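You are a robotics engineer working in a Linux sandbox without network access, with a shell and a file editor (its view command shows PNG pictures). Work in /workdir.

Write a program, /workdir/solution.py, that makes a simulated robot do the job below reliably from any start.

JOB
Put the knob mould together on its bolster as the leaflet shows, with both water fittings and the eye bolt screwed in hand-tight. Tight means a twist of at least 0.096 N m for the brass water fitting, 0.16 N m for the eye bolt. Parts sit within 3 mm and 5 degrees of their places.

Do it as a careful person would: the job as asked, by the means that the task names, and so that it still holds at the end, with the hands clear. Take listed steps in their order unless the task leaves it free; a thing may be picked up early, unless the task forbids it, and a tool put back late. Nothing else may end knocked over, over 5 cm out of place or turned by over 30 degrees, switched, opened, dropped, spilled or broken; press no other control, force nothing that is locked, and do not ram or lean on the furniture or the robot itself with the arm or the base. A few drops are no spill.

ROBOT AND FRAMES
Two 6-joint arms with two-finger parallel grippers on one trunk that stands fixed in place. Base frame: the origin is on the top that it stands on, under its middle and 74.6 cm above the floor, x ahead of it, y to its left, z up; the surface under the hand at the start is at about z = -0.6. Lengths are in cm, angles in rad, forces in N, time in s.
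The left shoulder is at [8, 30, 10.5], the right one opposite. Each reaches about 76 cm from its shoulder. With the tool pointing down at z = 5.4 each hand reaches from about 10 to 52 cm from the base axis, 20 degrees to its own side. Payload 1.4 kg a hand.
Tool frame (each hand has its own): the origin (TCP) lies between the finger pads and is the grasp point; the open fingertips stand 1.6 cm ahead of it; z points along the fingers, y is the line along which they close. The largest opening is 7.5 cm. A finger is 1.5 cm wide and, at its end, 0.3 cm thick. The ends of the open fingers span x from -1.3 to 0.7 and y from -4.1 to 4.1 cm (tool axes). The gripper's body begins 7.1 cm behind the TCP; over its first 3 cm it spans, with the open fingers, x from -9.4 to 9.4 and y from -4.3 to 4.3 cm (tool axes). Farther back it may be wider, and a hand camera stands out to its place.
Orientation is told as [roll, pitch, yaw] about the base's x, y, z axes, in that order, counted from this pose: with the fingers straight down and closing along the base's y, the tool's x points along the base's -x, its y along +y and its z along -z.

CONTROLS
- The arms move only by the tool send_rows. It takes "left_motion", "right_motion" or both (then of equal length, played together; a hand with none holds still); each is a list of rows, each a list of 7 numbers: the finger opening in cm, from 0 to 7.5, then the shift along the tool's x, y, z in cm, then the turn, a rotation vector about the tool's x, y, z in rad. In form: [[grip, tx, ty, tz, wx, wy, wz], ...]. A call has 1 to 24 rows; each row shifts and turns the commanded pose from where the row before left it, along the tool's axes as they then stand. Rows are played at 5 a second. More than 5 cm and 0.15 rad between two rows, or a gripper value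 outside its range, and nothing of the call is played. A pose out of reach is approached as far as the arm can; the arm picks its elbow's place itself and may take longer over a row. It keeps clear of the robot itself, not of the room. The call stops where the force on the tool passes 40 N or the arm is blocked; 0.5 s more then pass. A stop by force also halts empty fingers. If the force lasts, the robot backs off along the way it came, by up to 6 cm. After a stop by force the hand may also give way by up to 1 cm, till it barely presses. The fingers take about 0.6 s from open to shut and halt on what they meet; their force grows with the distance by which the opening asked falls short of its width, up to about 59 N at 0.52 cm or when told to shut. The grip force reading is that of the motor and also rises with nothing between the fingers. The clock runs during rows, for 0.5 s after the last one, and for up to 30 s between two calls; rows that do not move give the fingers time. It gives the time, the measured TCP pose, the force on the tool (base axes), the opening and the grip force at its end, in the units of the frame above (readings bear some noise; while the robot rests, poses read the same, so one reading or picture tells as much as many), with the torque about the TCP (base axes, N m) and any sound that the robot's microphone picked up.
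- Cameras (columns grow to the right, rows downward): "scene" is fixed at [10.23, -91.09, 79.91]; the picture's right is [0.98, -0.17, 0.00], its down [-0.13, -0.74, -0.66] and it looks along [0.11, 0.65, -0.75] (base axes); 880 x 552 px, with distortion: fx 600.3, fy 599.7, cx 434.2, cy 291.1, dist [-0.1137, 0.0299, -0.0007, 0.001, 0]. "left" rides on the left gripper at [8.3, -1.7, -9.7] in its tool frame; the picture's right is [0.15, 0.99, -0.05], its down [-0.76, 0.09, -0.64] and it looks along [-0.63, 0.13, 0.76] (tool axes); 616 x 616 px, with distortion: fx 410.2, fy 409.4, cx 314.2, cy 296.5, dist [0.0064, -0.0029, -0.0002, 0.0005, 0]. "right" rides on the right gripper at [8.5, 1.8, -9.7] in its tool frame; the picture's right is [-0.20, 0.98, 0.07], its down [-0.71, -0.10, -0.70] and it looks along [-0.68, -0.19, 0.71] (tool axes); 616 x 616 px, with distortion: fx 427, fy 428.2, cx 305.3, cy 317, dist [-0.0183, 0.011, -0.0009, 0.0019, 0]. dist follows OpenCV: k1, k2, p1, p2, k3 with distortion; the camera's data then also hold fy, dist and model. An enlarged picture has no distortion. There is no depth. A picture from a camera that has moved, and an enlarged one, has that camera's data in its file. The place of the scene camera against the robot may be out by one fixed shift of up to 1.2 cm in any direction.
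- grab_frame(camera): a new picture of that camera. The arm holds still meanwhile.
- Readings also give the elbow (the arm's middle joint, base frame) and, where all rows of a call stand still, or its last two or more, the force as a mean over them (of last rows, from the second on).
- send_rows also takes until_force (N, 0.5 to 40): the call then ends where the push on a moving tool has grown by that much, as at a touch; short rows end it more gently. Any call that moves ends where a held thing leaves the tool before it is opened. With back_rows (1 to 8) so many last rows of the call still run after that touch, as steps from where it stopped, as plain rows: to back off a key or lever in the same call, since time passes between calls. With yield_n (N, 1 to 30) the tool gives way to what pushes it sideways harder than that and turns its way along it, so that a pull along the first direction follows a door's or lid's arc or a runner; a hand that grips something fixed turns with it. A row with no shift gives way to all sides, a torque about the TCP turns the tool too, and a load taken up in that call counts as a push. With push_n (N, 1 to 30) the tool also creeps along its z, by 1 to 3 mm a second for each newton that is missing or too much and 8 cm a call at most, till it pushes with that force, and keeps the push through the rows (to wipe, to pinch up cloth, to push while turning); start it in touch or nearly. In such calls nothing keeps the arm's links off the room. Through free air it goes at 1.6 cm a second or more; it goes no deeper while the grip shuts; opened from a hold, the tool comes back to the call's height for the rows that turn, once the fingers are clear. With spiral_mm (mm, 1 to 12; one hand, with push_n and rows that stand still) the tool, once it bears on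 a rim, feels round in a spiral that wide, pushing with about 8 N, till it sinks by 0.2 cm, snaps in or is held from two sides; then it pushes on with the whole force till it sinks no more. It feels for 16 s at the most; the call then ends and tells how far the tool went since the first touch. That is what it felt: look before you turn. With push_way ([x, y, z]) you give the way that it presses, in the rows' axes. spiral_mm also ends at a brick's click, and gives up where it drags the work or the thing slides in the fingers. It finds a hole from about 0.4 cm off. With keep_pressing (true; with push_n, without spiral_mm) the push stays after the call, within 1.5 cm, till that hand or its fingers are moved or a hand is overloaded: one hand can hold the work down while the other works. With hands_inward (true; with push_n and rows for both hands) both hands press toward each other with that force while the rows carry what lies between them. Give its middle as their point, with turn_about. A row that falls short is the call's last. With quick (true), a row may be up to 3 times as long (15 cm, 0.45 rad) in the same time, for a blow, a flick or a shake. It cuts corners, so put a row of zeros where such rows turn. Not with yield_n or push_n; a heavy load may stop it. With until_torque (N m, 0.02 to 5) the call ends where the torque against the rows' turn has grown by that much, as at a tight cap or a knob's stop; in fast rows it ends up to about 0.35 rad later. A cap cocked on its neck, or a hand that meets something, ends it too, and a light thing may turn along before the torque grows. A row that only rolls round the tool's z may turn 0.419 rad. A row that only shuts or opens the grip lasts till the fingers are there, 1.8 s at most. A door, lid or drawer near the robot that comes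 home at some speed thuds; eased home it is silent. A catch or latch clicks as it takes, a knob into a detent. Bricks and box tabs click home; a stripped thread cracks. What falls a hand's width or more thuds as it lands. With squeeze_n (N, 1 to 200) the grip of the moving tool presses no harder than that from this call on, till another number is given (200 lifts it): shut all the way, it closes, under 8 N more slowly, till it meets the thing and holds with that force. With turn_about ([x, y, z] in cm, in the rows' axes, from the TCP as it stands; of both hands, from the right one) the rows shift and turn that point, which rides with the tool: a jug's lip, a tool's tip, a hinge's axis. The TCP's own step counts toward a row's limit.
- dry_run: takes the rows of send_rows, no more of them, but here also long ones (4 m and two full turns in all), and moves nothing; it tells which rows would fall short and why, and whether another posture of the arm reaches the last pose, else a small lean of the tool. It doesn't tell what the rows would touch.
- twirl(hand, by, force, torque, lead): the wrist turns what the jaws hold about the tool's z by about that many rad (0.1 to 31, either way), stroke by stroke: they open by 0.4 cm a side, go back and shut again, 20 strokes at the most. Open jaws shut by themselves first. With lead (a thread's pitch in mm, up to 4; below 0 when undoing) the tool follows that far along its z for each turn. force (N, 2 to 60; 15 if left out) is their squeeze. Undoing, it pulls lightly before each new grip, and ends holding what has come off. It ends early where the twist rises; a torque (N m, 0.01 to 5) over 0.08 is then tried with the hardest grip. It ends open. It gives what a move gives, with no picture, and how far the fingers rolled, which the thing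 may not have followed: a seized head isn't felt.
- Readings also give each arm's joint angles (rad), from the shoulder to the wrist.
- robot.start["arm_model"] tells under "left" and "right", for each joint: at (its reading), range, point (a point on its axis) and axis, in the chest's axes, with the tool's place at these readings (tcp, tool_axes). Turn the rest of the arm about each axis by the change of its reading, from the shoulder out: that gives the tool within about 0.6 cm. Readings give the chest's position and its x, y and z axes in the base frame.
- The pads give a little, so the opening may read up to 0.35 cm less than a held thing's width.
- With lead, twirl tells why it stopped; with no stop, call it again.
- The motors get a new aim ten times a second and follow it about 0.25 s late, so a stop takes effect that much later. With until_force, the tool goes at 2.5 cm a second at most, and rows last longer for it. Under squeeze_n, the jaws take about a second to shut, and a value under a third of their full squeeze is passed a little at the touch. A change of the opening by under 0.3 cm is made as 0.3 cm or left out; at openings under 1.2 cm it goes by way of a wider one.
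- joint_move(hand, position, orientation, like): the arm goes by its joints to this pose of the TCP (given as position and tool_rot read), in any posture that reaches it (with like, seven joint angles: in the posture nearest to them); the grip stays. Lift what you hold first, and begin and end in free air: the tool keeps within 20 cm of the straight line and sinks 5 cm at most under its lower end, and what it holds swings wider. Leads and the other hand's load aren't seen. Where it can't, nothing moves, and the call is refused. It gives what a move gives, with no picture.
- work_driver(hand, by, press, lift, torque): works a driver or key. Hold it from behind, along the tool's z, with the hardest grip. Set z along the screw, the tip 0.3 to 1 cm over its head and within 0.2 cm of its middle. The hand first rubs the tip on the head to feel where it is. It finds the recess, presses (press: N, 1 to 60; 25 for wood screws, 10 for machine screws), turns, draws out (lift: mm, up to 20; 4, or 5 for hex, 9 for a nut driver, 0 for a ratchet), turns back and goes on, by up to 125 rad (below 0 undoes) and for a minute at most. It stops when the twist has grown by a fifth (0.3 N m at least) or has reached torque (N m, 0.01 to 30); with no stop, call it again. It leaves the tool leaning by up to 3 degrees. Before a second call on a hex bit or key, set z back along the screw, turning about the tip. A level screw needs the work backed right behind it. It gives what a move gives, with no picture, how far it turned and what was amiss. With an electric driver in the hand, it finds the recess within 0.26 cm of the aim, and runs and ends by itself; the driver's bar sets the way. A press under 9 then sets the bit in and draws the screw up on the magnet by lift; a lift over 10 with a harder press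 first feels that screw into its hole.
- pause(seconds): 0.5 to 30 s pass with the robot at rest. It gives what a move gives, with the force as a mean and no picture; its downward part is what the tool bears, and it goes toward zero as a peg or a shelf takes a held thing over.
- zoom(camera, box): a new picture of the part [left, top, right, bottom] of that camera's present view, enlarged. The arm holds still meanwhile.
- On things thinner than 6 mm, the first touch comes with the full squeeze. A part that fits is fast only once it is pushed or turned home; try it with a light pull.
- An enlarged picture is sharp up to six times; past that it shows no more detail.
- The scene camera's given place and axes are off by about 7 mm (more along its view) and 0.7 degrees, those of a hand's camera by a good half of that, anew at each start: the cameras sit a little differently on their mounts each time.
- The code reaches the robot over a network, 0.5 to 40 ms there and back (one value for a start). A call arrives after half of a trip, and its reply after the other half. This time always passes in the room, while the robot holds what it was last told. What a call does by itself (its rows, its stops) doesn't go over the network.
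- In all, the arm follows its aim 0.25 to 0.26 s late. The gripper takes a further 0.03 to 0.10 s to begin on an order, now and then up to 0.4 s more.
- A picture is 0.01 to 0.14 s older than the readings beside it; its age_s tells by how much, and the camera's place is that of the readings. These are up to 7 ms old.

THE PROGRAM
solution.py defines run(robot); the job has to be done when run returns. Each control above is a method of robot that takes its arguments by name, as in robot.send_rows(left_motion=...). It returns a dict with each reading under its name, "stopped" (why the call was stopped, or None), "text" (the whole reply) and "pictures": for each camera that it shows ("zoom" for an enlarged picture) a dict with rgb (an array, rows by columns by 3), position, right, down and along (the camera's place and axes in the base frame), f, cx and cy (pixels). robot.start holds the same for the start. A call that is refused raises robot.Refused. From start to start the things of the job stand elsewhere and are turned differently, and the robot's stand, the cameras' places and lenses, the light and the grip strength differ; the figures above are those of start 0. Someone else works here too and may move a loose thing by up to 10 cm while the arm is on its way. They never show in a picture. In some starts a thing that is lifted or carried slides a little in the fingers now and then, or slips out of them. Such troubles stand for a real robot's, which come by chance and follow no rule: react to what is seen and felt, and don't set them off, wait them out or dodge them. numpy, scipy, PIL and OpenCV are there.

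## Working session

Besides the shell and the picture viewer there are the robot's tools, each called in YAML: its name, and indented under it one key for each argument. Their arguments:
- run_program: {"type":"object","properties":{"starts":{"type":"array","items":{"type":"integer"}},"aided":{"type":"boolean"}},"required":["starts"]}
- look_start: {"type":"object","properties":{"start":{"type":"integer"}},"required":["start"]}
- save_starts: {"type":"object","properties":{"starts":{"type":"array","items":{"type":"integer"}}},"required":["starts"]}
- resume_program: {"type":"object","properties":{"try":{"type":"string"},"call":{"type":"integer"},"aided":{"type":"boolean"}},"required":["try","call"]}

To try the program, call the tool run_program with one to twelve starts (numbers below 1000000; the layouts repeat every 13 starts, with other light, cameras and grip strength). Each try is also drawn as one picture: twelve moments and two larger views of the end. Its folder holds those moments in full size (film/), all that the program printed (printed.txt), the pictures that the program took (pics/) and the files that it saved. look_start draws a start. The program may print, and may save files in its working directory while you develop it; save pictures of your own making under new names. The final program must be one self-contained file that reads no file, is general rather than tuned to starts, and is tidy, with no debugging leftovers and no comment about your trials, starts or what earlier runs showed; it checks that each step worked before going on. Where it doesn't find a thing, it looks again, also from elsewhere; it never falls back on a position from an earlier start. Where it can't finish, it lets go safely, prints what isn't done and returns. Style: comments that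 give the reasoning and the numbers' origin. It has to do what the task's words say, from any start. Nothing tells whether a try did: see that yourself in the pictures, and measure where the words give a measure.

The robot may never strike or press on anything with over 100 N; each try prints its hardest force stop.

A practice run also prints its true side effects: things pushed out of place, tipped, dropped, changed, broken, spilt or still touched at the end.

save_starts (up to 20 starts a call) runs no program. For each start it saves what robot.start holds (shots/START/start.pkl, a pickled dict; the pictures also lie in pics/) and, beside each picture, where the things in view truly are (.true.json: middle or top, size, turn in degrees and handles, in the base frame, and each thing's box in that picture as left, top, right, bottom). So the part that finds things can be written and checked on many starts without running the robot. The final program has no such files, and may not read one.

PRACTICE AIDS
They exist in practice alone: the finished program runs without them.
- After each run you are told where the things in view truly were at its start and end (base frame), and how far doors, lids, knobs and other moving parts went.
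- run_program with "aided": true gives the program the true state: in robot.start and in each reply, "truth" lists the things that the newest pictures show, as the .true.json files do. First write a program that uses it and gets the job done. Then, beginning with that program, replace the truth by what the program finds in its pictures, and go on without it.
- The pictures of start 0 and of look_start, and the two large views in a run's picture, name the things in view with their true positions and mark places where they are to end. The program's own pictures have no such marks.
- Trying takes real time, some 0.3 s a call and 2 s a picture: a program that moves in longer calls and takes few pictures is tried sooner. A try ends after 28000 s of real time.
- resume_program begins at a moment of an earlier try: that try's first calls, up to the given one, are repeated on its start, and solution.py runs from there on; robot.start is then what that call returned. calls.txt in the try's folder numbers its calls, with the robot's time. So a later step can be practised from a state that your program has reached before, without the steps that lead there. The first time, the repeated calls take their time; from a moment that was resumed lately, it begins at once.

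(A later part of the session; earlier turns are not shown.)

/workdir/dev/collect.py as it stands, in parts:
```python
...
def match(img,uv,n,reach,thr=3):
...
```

```bash
cd /workdir; f=runs/013_start10/dev.txt; sed -n '1,/===== OUT/p' $f | sed 's/  */ /g; s/\[ /[/g; s/0\././g' | cut -c1-170 | awk 'NR<42 || NR>75'; grep -h "\[send" runs/013*/dev.txt | cut -c1-260
```

```text
 35 scale 1.0221164852050193 [. .01 .015 -.001 .005 -.077 .009 -.035 -.033 -.002 -.004 -.001 -. -.022] [33.923 -22.953 3.56 . . -1.536]
 35 ===== IN water fitting clock 38.9 cpu 6
 35 -- fetch
 35 grasp [.894 .658 1.314 1.163 1.549 .343] lean .00 1.7375980248485328
 39 refind True [-.016 .127 .3 . . -.002] share .50/190
 41 refind True [-.012 -.01 .04 . . -.001] share .48/190
 52 regard [.062 .016 -.017 .005 .007 -.002] share .37/153 op 1.63
 52 -- insert
 53 at [-19.032 1.395 5.32 .006 -.007 .067] lead [-.207 .173 .044 .002 .01 .003] F [-.9 .3 -.3] M -.03 1.63 
 54 at [-14.091 -2.814 5.157 -.002 -.014 .067] lead [-.118 -.107 .207 .01 .003 .003] F [1.7 2.2 .3] M .01 1.63 
 55 at [.117 .03 5.32 -.007 -.003 -.003] lead [-.05 .107 .044 .003 -.006 .003] F [-.4 . -1.1] M -.02 1.63 
 56 at [.16 .022 2.334 .007 .001 -.002] lead [-.01 .163 -.213 -.002 .007 .002] F [-.3 1.2 .1] M -.01 1.63 
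 57 regard [-.005 . .009 -.001 .001 -.002] share .36/154 op 1.63
 58 mould [.011 -.105 -.012 .001 . -.001] share .66/370
 59 at [.037 .001 1.585 .004 -. . ] lead [.008 .037 -.164 . .004 -. ] F [-.1 -1. -.5] M -.02 1.63 
 60 at [.03 .066 1.296 .006 .001 . ] lead [-.045 .064 -.113 -.001 .009 -. ] F [1. .3 1. ] M .01 1.63 
 61 mould [.02 -.045 .023 . . -.001] share .68/354
 62 at [.069 -.014 1.082 -.003 .001 .001] lead [-.035 .117 -.114 -.001 .005 -.002] F [-.8 1.3 . ] M -.03 1.63 
 63 at [.059 -.014 1.082 -.003 .001 .001] lead [-.032 .171 -.125 -.002 .003 -.003] F [.3 -.4 -.3] M -.01 1.63 
 64 at [-.017 -.045 1.002 -.001 -.001 .003] lead [.009 .149 -.055 -.001 .002 -.006] F [-1.1 -.9 -.3] M .01 1.63 
 65 at [.025 -.028 1.012 -.001 -.001 -.004] lead [.03 .174 -.005 -.001 .001 -.002] F [1.1 -.2 -.8] M .0 1.63 
 66 at [-.026 -.041 .882 .001 . -.004] lead [.05 .126 -.074 -.002 .003 -.002] F [.6 .5 .1] M .02 1.63 
 67 at [.006 -.057 .862 -.001 -.001 -.004] lead [.06 .156 -.255 -.001 .001 -.002] F [.7 -.2 2. ] M .02 1.63 
 68 at [.009 -.057 .622 -.001 .003 -.006] lead [.061 .168 -.214 -.004 .001 . ] F [.2 1.7 1. ] M -.02 1.63 
 69 at [-.021 -.076 .621 -.001 .003 -.006] lead [.081 .139 -.413 -.004 .001 . ] F [-.1 .1 2.2] M -.03 1.63 
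 70 at [-.03 -.066 .601 -.001 .003 -.006] lead [.071 .129 -.593 -.004 .001 . ] F [-.7 .1 4.4] M .01 1.63 
 71 at [-.042 -.06 .581 .001 .004 -.006] lead [.071 .12 -.973 -.005 .003 . ] F [-.5 .4 8.1] M .05 1.63 
 71 -- screw
 72 at [-.225 -.04 .474 -.014 .006 -1.873] lead [.176 -.238 -.898 -.011 -.004 -.016] F [-1.8 -.5 5.8] M .01 1.67 
 77 refind True [.012 -.094 .085 -.013 -.004 .006] share .47/183
 81 at [-.169 -.007 .619 .002 .001 -1.87 ] lead [.082 .112 .139 .005 -.001 .001] F [.3 1.1 -1.2] M -.02 1.63 
 82 at [-.189 .009 .6 .003 .003 -1.87 ] lead [.072 .093 -.142 .005 .001 .001] F [-.9 -1.6 .3] M -.03 1.63 
 84 at [.112 .017 .531 .003 -.002 1.413] lead [-.044 -.171 -.12 -.007 .004 -.012] F [.8 . 2.3] M .05 1.63 
 89 refind True [-.052 .181 -.012 -.002 .003 .011] share .44/183
 90 at [-.081 -.083 .502 . .003 1.427] lead [.001 .011 .176 .002 -.001 .001] F [.1 .2 .6] M -.01 1.67 
 91 at [-.122 -.079 .482 .001 .002 1.429] lead [.001 -.029 -.104 .002 -. -.001] F [-.1 -.4 1.4] M .02 1.67 
 93 at [-.094 .035 .407 . .001 -1.702] lead [.047 -.172 -.079 -.006 -. -.019] F [2.2 .2 1.5] M .02 1.67 
 98 refind True [-.059 -.019 .061 -.001 . .004] share .43/183
 101 at [-.13 -.044 .547 .001 -.001 -1.691] lead [.107 -.011 .213 .003 -.001 -.002] F [-.2 -.6 -.5] M .02 1.67 
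 102 at [-.089 .039 .548 .002 .001 -1.695] lead [.028 .029 -.089 .003 .001 .002] F [-.1 -1.4 .1] M -.04 1.67 
 104 at [-.11 -.034 .479 -.002 -.007 1.429] lead [-.018 -.236 -.07 .002 .004 -.017] F [.1 -.3 2.6] M .02 1.67 
 196 at [-.028 . .128 .01 -.014 .794] lead [.018 .023 -.012 . .003 -.048] F [.4 -1. -.6] M .12 1.63 
 197 at [-.005 -.004 .12 .006 -.015 .765] lead [.013 .042 -.003 .002 -. -.044] F [-.6 -1.3 .3] M .17 1.63 
 198 at [-.041 .008 .118 .01 -.011 .744] lead [.009 .018 -.002 -.003 .002 -.048] F [.1 1.2 2.9] M .19 1.63 
 199 at [-.047 .013 .119 .009 -.013 .711] lead [.005 .007 -.003 -.001 .002 -.04 ] F [. .4 3.2] M .16 1.63 
 200 at [-.018 .027 .121 .011 -.015 .693] lead [-. .032 -.005 -. .005 -.047] F [.3 -.7 1.1] M .13 1.63 
 201 at [-.028 .007 .111 .006 -.013 .662] lead [.007 .021 .005 . -.001 -.041] F [-1.7 -1.2 .9] M .16 1.63 
 202 at [.017 .039 .112 .007 -.015 .655] lead [-.02 .062 .004 .001 .001 -.059] F [. -.3 1. ] M .27 1.63 
 202 -- let_go
 207 mould [-.013 .014 -.003 -.001 -. .001] share .59/334
 208 refind True [-.064 -.016 .014 .01 .011 .01 ] share .39/190
 208 DONE IN water fitting [.039 -.007 .134 . -. .664] [(array([-4.912, -5.247, -.886]), 39, 0), (array([-23.207, -1.027, -2.855]), 4, 0)]
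 208 ===== OUT water fitting clock 288.5 cpu 12
 190    [send_rows] ['stopped in row 6 (right hand): the torque grew by the amount asked; the commanded pose is now the measured one']
 352    [send_rows] ['stopped in row 7 (right hand): the torque grew by the amount asked; the commanded pose is now the measured one']
 588    [send_rows] ['stopped in row 3 (right hand): the torque grew by the amount asked; the commanded pose is now the measured one']
 616    [send_rows] ['stopped in row 2 (right hand): the torque grew by the amount asked; the commanded pose is now the measured one']
 653    [send_rows] ['stopped in row 1 (right hand): the held thing left the tool; the commanded pose is now the measured one']
 149    [send_rows] ['stopped in row 24 (right hand): the torque grew by the amount asked; the commanded pose is now the measured one']
 279    [send_rows] ['stopped in row 24 (right hand): the torque grew by the amount asked; the commanded pose is now the measured one']
 328    [send_rows] ['stopped in row 6 (right hand): the torque grew by the amount asked; the commanded pose is now the measured one']
 552    [send_rows] ['stopped in row 5 (right hand): the torque grew by the amount asked; the commanded pose is now the measured one']
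```

```bash
cd /workdir; cat > dev/sh.py <<'E'
import sys,re,glob
f=glob.glob(f'/workdir/runs/{sys.argv[1]}/dev.txt')[0]; a,b=int(sys.argv[2]),int(sys.argv[3]); mode=sys.argv[4] if len(sys.argv)>4 else 'a'
out=[]
for l in open(f):
    m=re.match(r'\s*(\d+) ',l)
    if not m or not a<=int(m[1])<=b: continue
    if ' at [' in l:
        v=[float(x) for x in re.findall(r'-?\d+\.?\d*',l)]
        if mode=='t': out.append('%d:%.2f/%.3f/%.2f/%.2f '%(v[0],v[6],v[12],v[16],v[17]))
        if mode=='a': out.append('%d %.2f %.2f %.2f r %.0f %.0f %.0f L %.2f %.2f %.2f F %.0f\n'%(v[0],*v[1:4],*[1e3*x for x in v[4:7]],*v[7:10],v[15]))
    else: out.append(re.sub(r'(?<!\d)0\.','.',re.sub(r' +',' ',l.replace('array','')).replace('[ ','[')).lstrip()[:190].rstrip()+'\n')
print(''.join(out))
E
python dev/sh.py 013_start10 188 202 t; python dev/sh.py 013_start10 350 400 t | head -8;  python dev/sh.py 013_start10 586 660 t | head -20; python dev/sh.py 013_start5 326 380 t | head -4;  python dev/sh.py 013_start5 550 600 t | head -7
```

```text
188:1.44/-0.005/0.05/1.67 189:1.44/-0.005/0.02/1.67 190 [send_rows] ['stopped in row 6 (right hand): the torque grew by the amount asked; the commanded pose is now the measured one']
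190:0.87/0.000/-0.10/1.67 191:0.87/-0.002/-0.04/1.63 192:0.87/-0.020/0.13/1.63 193:0.86/-0.038/0.13/1.63 194:0.83/-0.038/0.16/1.63 195:0.81/-0.043/0.14/1.63 196:0.79/-0.048/0.12/1.63 197:0.77/-0.044/0.17/1.63 198:0.74/-0.048/0.19/1.63 199:0.71/-0.040/0.16/1.63 200:0.69/-0.047/0.13/1.63 201:0.66/-0.041/0.16/1.63 202:0.66/-0.059/0.27/1.63 202 -- let_go

350:1.10/-0.022/0.00/1.67 351:1.10/-0.025/0.01/1.67 352 [send_rows] ['stopped in row 7 (right hand): the torque grew by the amount asked; the commanded pose is now the measured one']
352:0.42/0.000/-0.14/1.67 353:0.42/-0.001/-0.13/1.63 354:0.42/-0.022/-0.06/1.63 355:0.41/-0.035/0.14/1.63 356:0.39/-0.044/0.12/1.63 357:0.37/-0.044/0.12/1.63 358:0.34/-0.045/0.15/1.63 359:0.32/-0.045/0.17/1.63 360:0.30/-0.048/0.20/1.63 361:0.27/-0.045/0.20/1.63 362:0.25/-0.051/0.14/1.63 363:0.22/-0.048/0.08/1.63 364:0.19/-0.045/0.23/1.63 365:0.17/-0.049/0.19/1.63 366:0.15/-0.050/0.19/1.63 367:0.14/-0.062/0.32/1.63 368:0.12/-0.077/0.38/1.63 369:0.11/-0.084/0.43/1.63 370:0.09/-0.094/0.58/1.63 371:0.07/-0.100/0.58/1.67 372:0.06/-0.107/0.58/1.67 373:0.02/-0.095/0.66/1.71 374:-0.01/-0.097/0.56/1.71 375:-0.03/-0.097/0.49/1.75 376:-0.06/-0.093/0.52/1.75 377:-0.09/-0.091/0.51/1.75 378:-0.12/-0.082/0.41/1.79 379:-0.14/-0.083/0.39/1.79 380:-0.17/-0.078/0.40/1.79 381:-0.20/-0.072/0.42/1.82 382:-0.23/-0.076/0.47/1.82 383:-0.26/-0.072/0.32/1.82 384:-0.28/-0.070/0.36/1.82 385:-0.31/-0.069/0.28/1.82 386:-0.34/-0.061/0.24/1.82 387:-0.37/-0.058/0.20/1.82 388:-0.40/-0.050/0.29/1.82 389:-0.43/-0.045/0.22/1.82 390:-0.45/-0.049/0.18/1.82 391:-0.48/-0.043/0.10/1.82 392:-0.51/-0.040/0.09/1.82 393:-0.54/-0.035/0.07/1.82 393 -- let_go
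398 mould [-.006 -.064 -.008 -.001 -. -.001] share .55/659
399 refind True [-.005 .044 .014 .017 -.007 -.011] share .28/185
399 DONE OUT water fitting [.032 -.037 .104 .001 .003 -.552] [(([-4.912, -5.247, -.886]), 39, 0), (([5.04 , -5.201, -.886]), 10, 0)]
399 ===== eye bolt clock 550.3 cpu 19
399 -- fetch
399 grasp [-.49 .334 1.718 1.089 1.574 1.054] lean .00 .8176931881640155
586:0.12/-0.033/-0.03/0.80 588 [send_rows] ['stopped in row 3 (right hand): the torque grew by the amount asked; the commanded pose is now the measured one']
588:-3.02/0.000/-0.01/0.80 589:-3.02/0.000/0.09/0.80 590:-3.03/-0.019/0.18/0.80 591:-3.05/-0.024/0.15/0.80 592:-3.08/-0.024/0.21/0.80 593:-3.10/-0.024/0.17/0.80 594:-3.12/-0.025/0.21/0.80 595:3.14/-0.028/0.18/0.80 596:3.12/-0.032/0.26/0.80 597:3.09/-0.029/0.24/0.80 598:3.07/-0.036/0.24/0.80 599:3.04/-0.033/0.29/0.80 600:3.02/-0.032/0.30/0.80 601:3.00/-0.040/0.29/0.80 602:2.97/-0.038/0.29/0.80 603:2.95/-0.036/0.35/0.80 604:2.92/-0.038/0.36/0.80 605:2.90/-0.045/0.38/0.84 606:2.88/-0.049/0.44/0.84 611 refind True [.027 .226 .049 .002 -.003 .081] share .54/73
614:2.97/-0.000/-0.01/0.80 615:2.97/-0.000/-0.02/0.80 616 [send_rows] ['stopped in row 2 (right hand): the torque grew by the amount asked; the commanded pose is now the measured one']
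616:2.96/0.000/0.00/0.80 617:2.96/0.000/0.07/0.80 618:2.95/-0.020/0.20/0.80 619:2.94/-0.033/0.26/0.80 620:2.92/-0.039/0.32/0.80 621:2.90/-0.046/0.33/0.84 622:2.88/-0.052/0.40/0.87 623:2.86/-0.056/0.46/0.87 624:2.85/-0.065/0.80/0.87 625:2.85/-0.089/0.95/0.87 626:2.84/-0.107/1.05/0.87 627:2.82/-0.118/1.11/0.91 628:2.80/-0.120/1.07/0.95 629:2.78/-0.121/1.10/0.99 630:2.76/-0.130/1.07/1.03 631:2.73/-0.125/1.10/1.06 632:2.71/-0.124/1.12/1.10 633:2.68/-0.124/1.05/1.18 634:2.66/-0.125/1.10/1.22 635:2.63/-0.128/1.06/1.25 636:2.61/-0.126/1.05/1.29 637:2.58/-0.124/1.07/1.33 638:2.56/-0.126/1.06/1.37 639:2.54/-0.130/1.07/1.41 640:2.51/-0.130/1.11/1.41 641:2.49/-0.135/1.17/1.44 642:2.47/-0.139/1.11/1.48 643:2.44/-0.134/1.16/1.56 644:2.41/-0.129/1.04/1.60 645:2.38/-0.126/0.94/1.60 646:2.35/-0.118/0.87/1.63 647:2.32/-0.115/0.88/1.63 648:2.29/-0.107/0.84/1.63 649:2.25/-0.099/0.78/1.63 650:2.23/-0.101/0.82/1.63 651:2.21/-0.100/0.76/1.63 652:2.17/-0.093/0.70/1.63 653 [send_rows] ['stopped in row 1 (right hand): the held thing left the tool; the commanded pose is now the measured one']
653:2.08/0.000/0.00/0.00 654:2.06/-0.005/0.03/0.00 655:2.04/-0.008/0.04/0.00 656:2.01/-0.008/-0.01/0.00 657:1.99/-0.009/0.02/0.00 657 -- let_go

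326:0.49/-0.011/0.00/1.88 327:0.49/-0.009/-0.02/1.88 328 [send_rows] ['stopped in row 6 (right hand): the torque grew by the amount asked; the commanded pose is now the measured one']
328:0.09/0.000/-0.04/1.65 329:0.09/-0.007/0.02/1.60 330:0.09/-0.027/0.16/1.60 331:0.09/-0.050/0.22/1.60 332:0.09/-0.074/0.43/1.60 333:0.07/-0.088/0.56/1.60 334:0.06/-0.099/0.60/1.60 335:0.04/-0.109/0.66/1.62 336:0.02/-0.109/0.75/1.62 337:0.00/-0.117/0.73/1.62 338:-0.03/-0.110/0.79/1.65 339:-0.05/-0.111/0.70/1.68 340:-0.08/-0.110/0.64/1.71 341:-0.10/-0.110/0.63/1.71 342:-0.14/-0.095/0.67/1.74 343:-0.17/-0.092/0.57/1.76 344:-0.20/-0.088/0.49/1.76 345:-0.22/-0.093/0.51/1.79 346:-0.25/-0.088/0.51/1.79 347:-0.28/-0.084/0.50/1.79 348:-0.30/-0.084/0.42/1.82 349:-0.34/-0.075/0.39/1.82 350:-0.36/-0.077/0.42/1.82 351:-0.39/-0.072/0.38/1.82 352:-0.43/-0.062/0.28/1.82 353:-0.45/-0.066/0.29/1.82 354:-0.48/-0.057/0.27/1.82 355:-0.51/-0.054/0.20/1.82 356:-0.54/-0.052/0.19/1.79 357:-0.57/-0.047/0.12/1.79 358:-0.60/-0.041/0.10/1.79 359:-0.63/-0.037/0.09/1.79 360:-0.65/-0.035/0.11/1.76 361:-0.68/-0.034/0.05/1.74 362:-0.71/-0.027/-0.02/1.74 363:-0.74/-0.023/-0.03/1.71 364:-0.77/-0.017/-0.07/1.68 365:-0.79/-0.021/-0.12/1.68 366:-0.83/-0.005/-0.19/1.65 367:-0.86/-0.006/-0.14/1.62 368:-0.88/-0.012/-0.17/1.62 369:-0.89/-0.020/0.00/1.60 369 -- let_go
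374 mould [-.05 .133 -.03 -.001 .001 .005] share .49/472
375 refind True [-.216 .141 .047 .004 .008 -.017] share .41/190
550:-3.07/-0.026/-0.02/0.76 551:-3.07/-0.026/-0.01/0.76 552 [send_rows] ['stopped in row 5 (right hand): the torque grew by the amount asked; the commanded pose is now the measured one']
552:2.79/0.000/-0.15/0.76 553:2.79/0.000/-0.08/0.76 554:2.79/-0.019/0.00/0.76 555:2.78/-0.036/0.10/0.76 556:2.76/-0.045/0.11/0.76 557:2.74/-0.044/0.14/0.76 558:2.72/-0.052/0.14/0.76 559:2.69/-0.050/0.16/0.76 560:2.67/-0.051/0.22/0.76 561:2.65/-0.053/0.19/0.76 562:2.62/-0.054/0.24/0.78 563:2.60/-0.056/0.26/0.78 564:2.57/-0.053/0.27/0.78 565:2.55/-0.059/0.23/0.78 566:2.53/-0.065/0.23/0.78 567:2.50/-0.062/0.32/0.78 568:2.49/-0.069/0.27/0.78 569:2.45/-0.058/0.26/0.78 570:2.44/-0.067/0.30/0.78 571:2.41/-0.064/0.29/0.78 572:2.39/-0.073/0.36/0.78 573:2.37/-0.077/0.42/0.81 574:2.35/-0.085/0.45/0.84 575:2.34/-0.093/0.47/0.87 576:2.32/-0.105/0.93/0.87 577:2.32/-0.130/1.11/0.84 578:2.32/-0.155/1.10/0.84 579:2.31/-0.164/1.12/0.87 580:2.29/-0.168/1.21/0.90 581:2.26/-0.169/1.22/0.95 582:2.24/-0.173/1.26/1.01 583:2.21/-0.172/1.28/1.04 584:2.20/-0.180/1.28/1.06 585:2.17/-0.179/1.30/1.12 586:2.15/-0.186/1.31/1.15 587:2.13/-0.183/1.26/1.18 588:2.09/-0.175/1.26/1.26 589:2.07/-0.174/1.25/1.29 590:2.04/-0.168/1.25/1.34 591:2.01/-0.170/1.30/1.37 592:1.99/-0.174/1.23/1.43 593:1.98/-0.183/1.27/1.43 593 -- let_go
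598 mould [-.036 -.043 .027 -.001 -. -.002] share .62/344
599 refind True [-.252 -.278 .088 .02 -. -.026] share .18/90
599 DONE eye bolt [.028 -.02 .093 -.001 -. 1.952] [(([-.03 , 5.198, -1.189]), 141, 0)]
599 ===== round core clock 821.2 cpu 23
599 -- fetch
```

```bash
cd /workdir && wc -l src/*.py dev/*.py && cat src/00_head.py src/10_shape.py src/20_parts.py
```

```text
    87 src/00_head.py
   123 src/10_shape.py
   139 src/20_parts.py
   155 src/30_view.py
    72 src/40_kin.py
   112 src/50_arm.py
   136 src/60_bench.py
   195 src/70_job.py
    33 dev/base0.py
    36 dev/base1.py
    21 dev/c1.py
    19 dev/c2.py
    27 dev/c3.py
    17 dev/c4.py
    16 dev/c5.py
   176 dev/collect.py
    25 dev/e1.py
    50 dev/e2.py
    16 dev/e3.py
    26 dev/e4.py
    13 dev/f1.py
    31 dev/f2.py
    89 dev/geo0.py
    68 dev/hook.py
    20 dev/k1.py
    29 dev/k2.py
    27 dev/k3.py
    22 dev/k4.py
    11 dev/k5.py
    17 dev/k6.py
    12 dev/l1.py
    44 dev/lib.py
    11 dev/mklay.py
    12 dev/sh.py
    53 dev/shp.py
    15 dev/util.py
  1955 total
"""Assembles the knob mould on its bolster, with the right arm.

Lengths are in cm, angles in rad.  A "pose" is a 4 x 4 matrix.
"""
import cv2
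import numpy as np
from scipy.optimize import least_squares
from scipy.spatial import ConvexHull
from scipy.spatial.transform import Rotation

PI = np.pi
DEG = PI / 180


class Trouble(Exception):
    """A step did not work out."""


# ------------------------------------------------------------------------------------- poses

DOWN = np.diag([-1.0, 1.0, -1.0, 1.0])      # the tool's axes at roll = pitch = yaw = 0


def pose(place=(0, 0, 0), turn=(0, 0, 0)):
    """The pose with this origin and this rotation vector."""
    out = np.eye(4)
    out[:3, :3] = cv2.Rodrigues(np.array(turn, float))[0]
    out[:3, 3] = place
    return out


def at(x=0.0, y=0.0, z=0.0, yaw=0.0):
    return pose((x, y, z), (0, 0, yaw))


def from_six(six):
    return pose(six[:3], six[3:])


def to_six(frame):
    return np.r_[frame[:3, 3], Rotation.from_matrix(frame[:3, :3]).as_rotvec()]


def inv(frame):
    out = np.eye(4)
    out[:3, :3] = frame[:3, :3].T
    out[:3, 3] = -frame[:3, 3] @ frame[:3, :3]
    return out


def carry(frame, points):
    return np.asarray(points, float) @ frame[:3, :3].T + frame[:3, 3]


def gap(start, end):
    """Shift and rotation vector, both in the outer axes, that take start to end."""
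    turn = Rotation.from_matrix(end[:3, :3] @ start[:3, :3].T).as_rotvec()
    return np.r_[end[:3, 3] - start[:3, 3], turn]


def nudged(frame, six):
    """The inverse of gap: frame, shifted and turned about its own origin in the outer axes."""
    out = pose(turn=six[3:]) @ frame
    out[:3, 3] = frame[:3, 3] + six[:3]
    return out


def wrap(angle, period=2 * PI):
    return (angle + period / 2) % period - period / 2


def yaw_of(frame):
    return np.arctan2(-frame[0, 1], frame[1, 1])


def tilt_of(frame):
    return np.arccos(np.clip(frame[2, 2], -1, 1))


def norm(vectors):
    return np.linalg.norm(vectors, axis=-1)


def unit(vectors):
    return vectors / np.maximum(norm(vectors), 1e-9)[..., None]


# ------------------------------------------------------------------------------------ shapes

class Shape:
    """A rigid thing as the camera sees it: points on its edges, and convex blocks that hide.

    A row of edges holds a point, the edge's direction, the normals of the two faces that meet
    there, whether it is a crease (else it shows only as an outline) and its block's number.
    """

    def __init__(self):
        self.edges = np.zeros((0, 14))
        self.blocks = []            # the face planes of each block
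        self.corners = []           # the corner points of each block

    def block(self, points):
        hull = ConvexHull(np.reshape(points, (-1, 3)))
        self.blocks.append(np.unique(hull.equations.round(4), axis=0))
        self.corners.append(hull.points[hull.vertices])
        return self

    def lines(self, start, end, left, right, crease, step=0.25):
        """Adds straight edges to the last block, with a point every step."""
        crease = np.broadcast_to(crease, np.shape(start)[:-1]).ravel()
        start, end, left, right = (np.broadcast_to(a, np.shape(start)).reshape(-1, 3)
                                   for a in (start, end, left, right))
        count = np.maximum(1, np.round(norm(end - start) / step + 0.013)).astype(int)
        i = np.repeat(np.arange(len(count)), count)
        share = np.concatenate([(np.arange(n) + 0.5) / n for n in count])[:, None]
        rows = np.c_[start[i] + share * (end - start)[i], unit(end - start)[i], left[i], right[i],
                     crease[i], np.full(len(i), len(self.blocks) - 1)]
        self.edges = np.vstack([self.edges, rows])
        return self

    def skin(self, loops, before, after, step=0.25):
        """Adds the edges of a surface spanned over loops; before and after are the normals of
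        the faces that lie beyond its first and last loop."""
        loops = np.array(loops, float)
        onward = np.roll(loops, -1, axis=1)
        faces = unit(np.cross(onward[:-1] - loops[:-1], loops[1:] - loops[:-1]))
        ends = [np.broadcast_to(n, loops[:1].shape) for n in (before, after)]
        sides = np.concatenate([ends[0], faces, ends[1]])
        self.lines(loops, onward, sides[:-1], sides[1:], True, step)
        if len(faces):
            previous = np.roll(faces, 1, axis=1)
            long = norm(loops[1:] - loops[:-1]) > 0.25
            if long.any():
                self.lines(loops[:-1][long], loops[1:][long], faces[long], previous[long],
                           (faces * previous).sum(-1)[long] < np.cos(35 * DEG), step)
        return self

    def solid(self, *loops, step=0.25):
        """A convex block, from its loops from the bottom up."""
        return self.block(loops).skin(loops, (0, 0, -1), (0, 0, 1), step)

    def hole(self, mouth, throat):
        """A chamfered hole in the top of the last block."""
        inward = unit(np.cross((0, 0, 1), np.roll(throat, -1, axis=0) - throat))
        return self.skin([mouth, throat], (0, 0, 1), inward)

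    def mark(self, loop):
        """An outline drawn on the top of the last block."""
        return self.skin([loop], (0, 0, 1), (0, 0, 1))

    def turned(self, *profile, sides=32):
        """A convex block of revolution, from its (radius, height) pairs."""
        return self.solid(*(disc(radius, z, sides=sides) for radius, z in profile), step=0.18)

    def add(self, other, frame=np.eye(4), scale=1.0):
        """Takes in another shape, scaled and then set at that pose."""
        edges = other.edges.copy()
        edges[:, :3] = carry(frame, scale * edges[:, :3])
        edges[:, 3:12] = (edges[:, 3:12].reshape(-1, 3) @ frame[:3, :3].T).reshape(-1, 9)
        edges[:, 13] += len(self.blocks)
        self.edges = np.vstack([self.edges, edges])
        for corners in other.corners:
            self.block(carry(frame, scale * corners))
        return self

    def hides(self, points, eye, own=None, margin=0.0):
        """Which points have a block, grown by margin, between them and the eye."""
        hidden = np.zeros(len(points), bool)
        rays = eye - points
        for number, (planes, corners) in enumerate(zip(self.blocks, self.corners)):
            middle = corners.mean(0)
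            near = norm(np.cross(middle - points, unit(rays))) < norm(corners - middle).max() + margin
            near &= ~hidden if own is None else ~hidden & (own != number)
            if near.any():
                outside = points[near] @ planes[:, :3].T + planes[:, 3] - margin
                closing = rays[near] @ planes[:, :3].T
                cross = -outside / np.where(closing == 0, 1e-9, closing)
                enter = np.where(closing < 0, cross, 0).max(1)
                leave = np.where(closing >= 0, cross, 1).min(1)
                hidden[near] = np.maximum(enter, 0) < np.minimum(leave, 1)
        return hidden

    def distance(self, points):
        """About how far the nearest of these points is from the shape; below 0 inside it."""
        return min((points @ planes[:, :3].T + planes[:, 3]).max(1).min(initial=99) for planes in self.blocks)

    def seen_from(self, eye):
        """Points and directions of the edges that show from there."""
        edges = self.edges
        rays = eye - edges[:, :3]
        left, right = (edges[:, 6:9] * rays).sum(1) > 0, (edges[:, 9:12] * rays).sum(1) > 0
        edges = edges[np.where(edges[:, 12] > 0, left | right, left != right)]
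        return edges[~self.hides(edges[:, :3], eye, edges[:, 13], -0.01), :6]


def disc(radius, z, x=0.0, y=0.0, sides=32):
    angle = np.arange(sides) * 2 * PI / sides
    return np.c_[x + radius * np.cos(angle), y + radius * np.sin(angle), np.full(sides, z)]


def oblong(half_x, half_y, z, x=0.0, y=0.0):
    return np.array([[x + i * half_x, y + j * half_y, z] for i, j in ((1, -1), (1, 1), (-1, 1), (-1, -1))])



def rounded(half_x, half_y, radius, z):
    angle = (np.arange(12) % 3 / 2 + np.arange(12) // 3 - 1) * PI / 2
    corners = np.repeat(oblong(half_x - radius, half_y - radius, z), 3, axis=0)
    return corners + radius * np.c_[np.cos(angle), np.sin(angle), np.zeros(12)]


# ------------------------------------------------------------------------------------- parts
# The measures are taken from the cameras' pictures of the parts.  The whole kit is some percent
# larger or smaller from start to start; Bench.calibrate finds by how much.

def bolster_shape():
    """Origin in the middle of the top, x towards the OUT port, y towards the eye bolt's hole."""
    shape = Shape().solid(rounded(9, 7, 0.4, -BOLSTER_HEIGHT), rounded(9, 7, 0.4, -0.1),
                          rounded(8.9, 6.9, 0.3, 0), step=0.4)
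    shape.edges = shape.edges[shape.edges[:, 2] > -0.11]    # the dark foot has no sure outline
    for x in (-2.5, 2.5):
        shape.hole(oblong(1.62, 1.62, 0, x), oblong(1.52, 1.52, -0.1, x))
    for x, y, radius in ((-5.8, 0, 0.81), (5.8, 0, 0.66), (-5, -5.2, 0.515), (5, -5.2, 0.515), (0, 5.2, 0.415)):
        shape.hole(disc(radius + 0.1, 0, x, y, 24), disc(radius, -0.1, x, y, 24))
    return shape


def holder_shape(half_x, half_y, height):
    shape = Shape().solid(rounded(half_x, half_y, 0.3, 0), rounded(half_x, half_y, 0.3, height))
    shape.edges = shape.edges[shape.edges[:, 2] > height - 0.01]
    return shape


def plate_shape():
    shape = Shape().solid(rounded(7.5, 2.75, 0.25, 0), rounded(7.5, 2.75, 0.25, 2.8), step=0.35)
    for x, radius in ((-5.8, 0.83), (5.8, 0.68), (0, 0.56)):
        shape.hole(disc(radius + 0.08, 2.8, x, 0, 24), disc(radius, 2.72, x, 0, 24))
    return shape


def core_shape(round_top):
    shape = Shape().solid(oblong(1.5, 1.5, 0), oblong(1.5, 1.5, 2.2), step=0.18)
    if round_top:
        return shape.turned((1.3, 2.2), (1.3, 3.63), (1.13, 3.8), sides=12)
    return shape.solid(oblong(0.75, 1.3, 2.2), oblong(0.75, 1.3, 3.63), oblong(0.58, 1.13, 3.8), step=0.18)


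def pillar_shape(radius, length):
    grooves = [(radius, z) for z in (3.2, 3.8, 4.4)]
    return Shape().turned((radius - 0.1, 0), (radius, 0.1), *grooves, (radius, length - 1.0), (radius - 0.21, length))


def fitting_shape():
    shape = Shape().turned((0.4, 0), (0.5, 0.1), (0.5, 0.9)).turned((0.98, 0.9), (0.98, 1.9), sides=6)
    return shape.turned((0.47, 1.9), (0.47, 3.25), (0.35, 3.4)).mark(disc(0.29, 3.4))


def eye_bolt_shape():
    shape = Shape().turned((0.3, 0), (0.4, 0.1), (0.4, 1.3)).turned((1.0, 1.3), (1.0, 1.7))
    tube = -np.arange(16) * PI / 8
    section = np.c_[1.43 + 0.4 * np.cos(tube), 0.4 * np.sin(tube), np.zeros(16)]
    loops = [carry(pose((0, 0, 3.5), (0, -angle, 0)), section) for angle in np.linspace(0, 2 * PI, 25)]
    for start, end in zip(loops, loops[1:]):
        faces = unit(np.cross(np.roll(start, -1, axis=0) - start, end - start))
        shape.block([start, end]).lines(start, end, faces, np.roll(faces, 1, axis=0), False)
    return shape


def bush_shape():
    shape = Shape().turned((0.45, 0), (0.55, 0.1), (0.55, 2.7))
    return shape.turned((1.4, 2.7), (1.4, 4.15), (1.25, 4.3)).mark(disc(0.71, 4.3))


def ring_shape():
    return Shape().turned((2.6, 0), (2.6, 1.3), sides=48).hole(disc(1.55, 1.3), disc(1.43, 1.18))


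def finger_outline(opening):
    """The fingers' outline as the hand's camera sees it, in the tool's frame."""
    outline = np.array([(-4.67, 0.21, -3.2), (-2.47, 0.05, -0.8), (-0.49, -0.015, 1.405), (0.673, 0, TIP),
                        (0.673, 0.28, TIP), (0.665, 0.77, -1.25), (0.665, 1.58, -3.2)]) + (0, opening / 2, 0)
    shape = Shape()
    for points in (outline, outline * (1, -1, 1)):
        for start, end, step in zip(points, points[1:], (0.15, 0.15, 0.1, 0.03, 0.1, 0.15)):
            shape.lines(start[None], end[None], (1, 0, 0), (1, 0, 0), True, step)
    return shape


def hand_shape(opening):
    """The fingers and the gripper's body, in the tool's frame."""
    levels = [[(x, opening / 2 + y, z) for x in (0.7, back) for y in (0, thickness)]
              for back, thickness, z in ((-0.55, 0.3, 1.5), (-2.9, 0.8, -1.25), (-7, 2.7, -5.6))]
    shape = Shape()
    for finger in (np.array(levels), np.array(levels) * (1, -1, 1)):
        shape.block(finger[:2]).block(finger[1:])
    return shape.block([oblong(5.2, 6.5, z, -4.2) for z in (-5.5, -9)])


def hand_bulk(opening):
    """All of the hand that may run into something: with the finger rails and the camera."""
    shape = hand_shape(opening).block([oblong(9.4, 4.3, z) for z in (-7.1, -12)])
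    return shape.block([oblong(3, 3, z, 9, 1.8) for z in (-7.5, -13)])


class Part:
    """One part of the mould.  Its origin is the middle of its foot."""

    def __init__(self, name, shape, scale, seat, entry, tips, grips, turns, twist=0.0):
        self.name = name
        self.shape = Shape().add(shape, scale=scale)
        self.seat = scale * np.array(seat)      # its place, in the bolster's frame
        self.entry = scale * entry              # the height of its foot as it begins to engage there
        self.tips = scale * tips                # the fingertips' height over its foot, when held
        self.grips = [(yaw * DEG, scale * width) for yaw, width in grips]
        self.turns = np.arange(0, 360, turns) * DEG     # the ways round in which it fits
        self.twist = twist                      # N m that make it tight, if it has a thread
        corners = np.vstack(self.shape.corners)
        self.corners = corners[ConvexHull(corners).vertices]
        self.height = corners[:, 2].max()
        self.middle = np.array([0, 0, self.height / 2])
        self.radius = norm(corners - self.middle).max()
        self.pose = None
        self.done = False


def every(step, width, first=0):
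    return [(yaw, width) for yaw in range(first, 360, step)]


def parts_in_order(scale):
    """The leaflet's steps 2 to 8; step 1 is the bolster, which stands ready."""
    return [
        Part("IN water fitting", fitting_shape(), scale, (-5, -5.2, -0.9), 0, 1.15, every(60, 1.7), 15, 0.096),
        Part("OUT water fitting", fitting_shape(), scale, (5, -5.2, -0.9), 0, 1.15, every(60, 1.7), 15, 0.096),
        Part("eye bolt", eye_bolt_shape(), scale, (0, 5.2, -1.3), 0, 2.2, every(180, 0.8), 15, 0.16),
        Part("round core", core_shape(True), scale, (-2.5, 0, -2.2), 0, 2.5, every(30, 2.51, 15), 90),
        Part("oblong core", core_shape(False), scale, (2.5, 0, -2.2), 0, 2.5,
             every(180, 2.6) + every(180, 1.5, 90), 180),
        Part("thick pillar", pillar_shape(0.8, 6.4), scale, (-5.8, 0, -2.5), 0, 3.2, every(30, 1.6), 15),
        Part("thin pillar", pillar_shape(0.65, 5.7), scale, (5.8, 0, -2.5), 0, 2.9, every(30, 1.3), 15),
        Part("cavity plate", plate_shape(), scale, (0, 0, 0), 4.2, 1.2, every(180, 5.5), 360),
        Part("sprue bush", bush_shape(), scale, (0, 0, 0.1), 2.8, 3.1, every(30, 2.8), 15),
        Part("locating ring", ring_shape(), scale, (0, 0, 2.8), 4.4, 0.35, every(30, 5.2), 15),
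    ]


BOLSTER_HEIGHT = 3.5
TIP = 1.457                         # the fingertips stand this far ahead of the TCP
```

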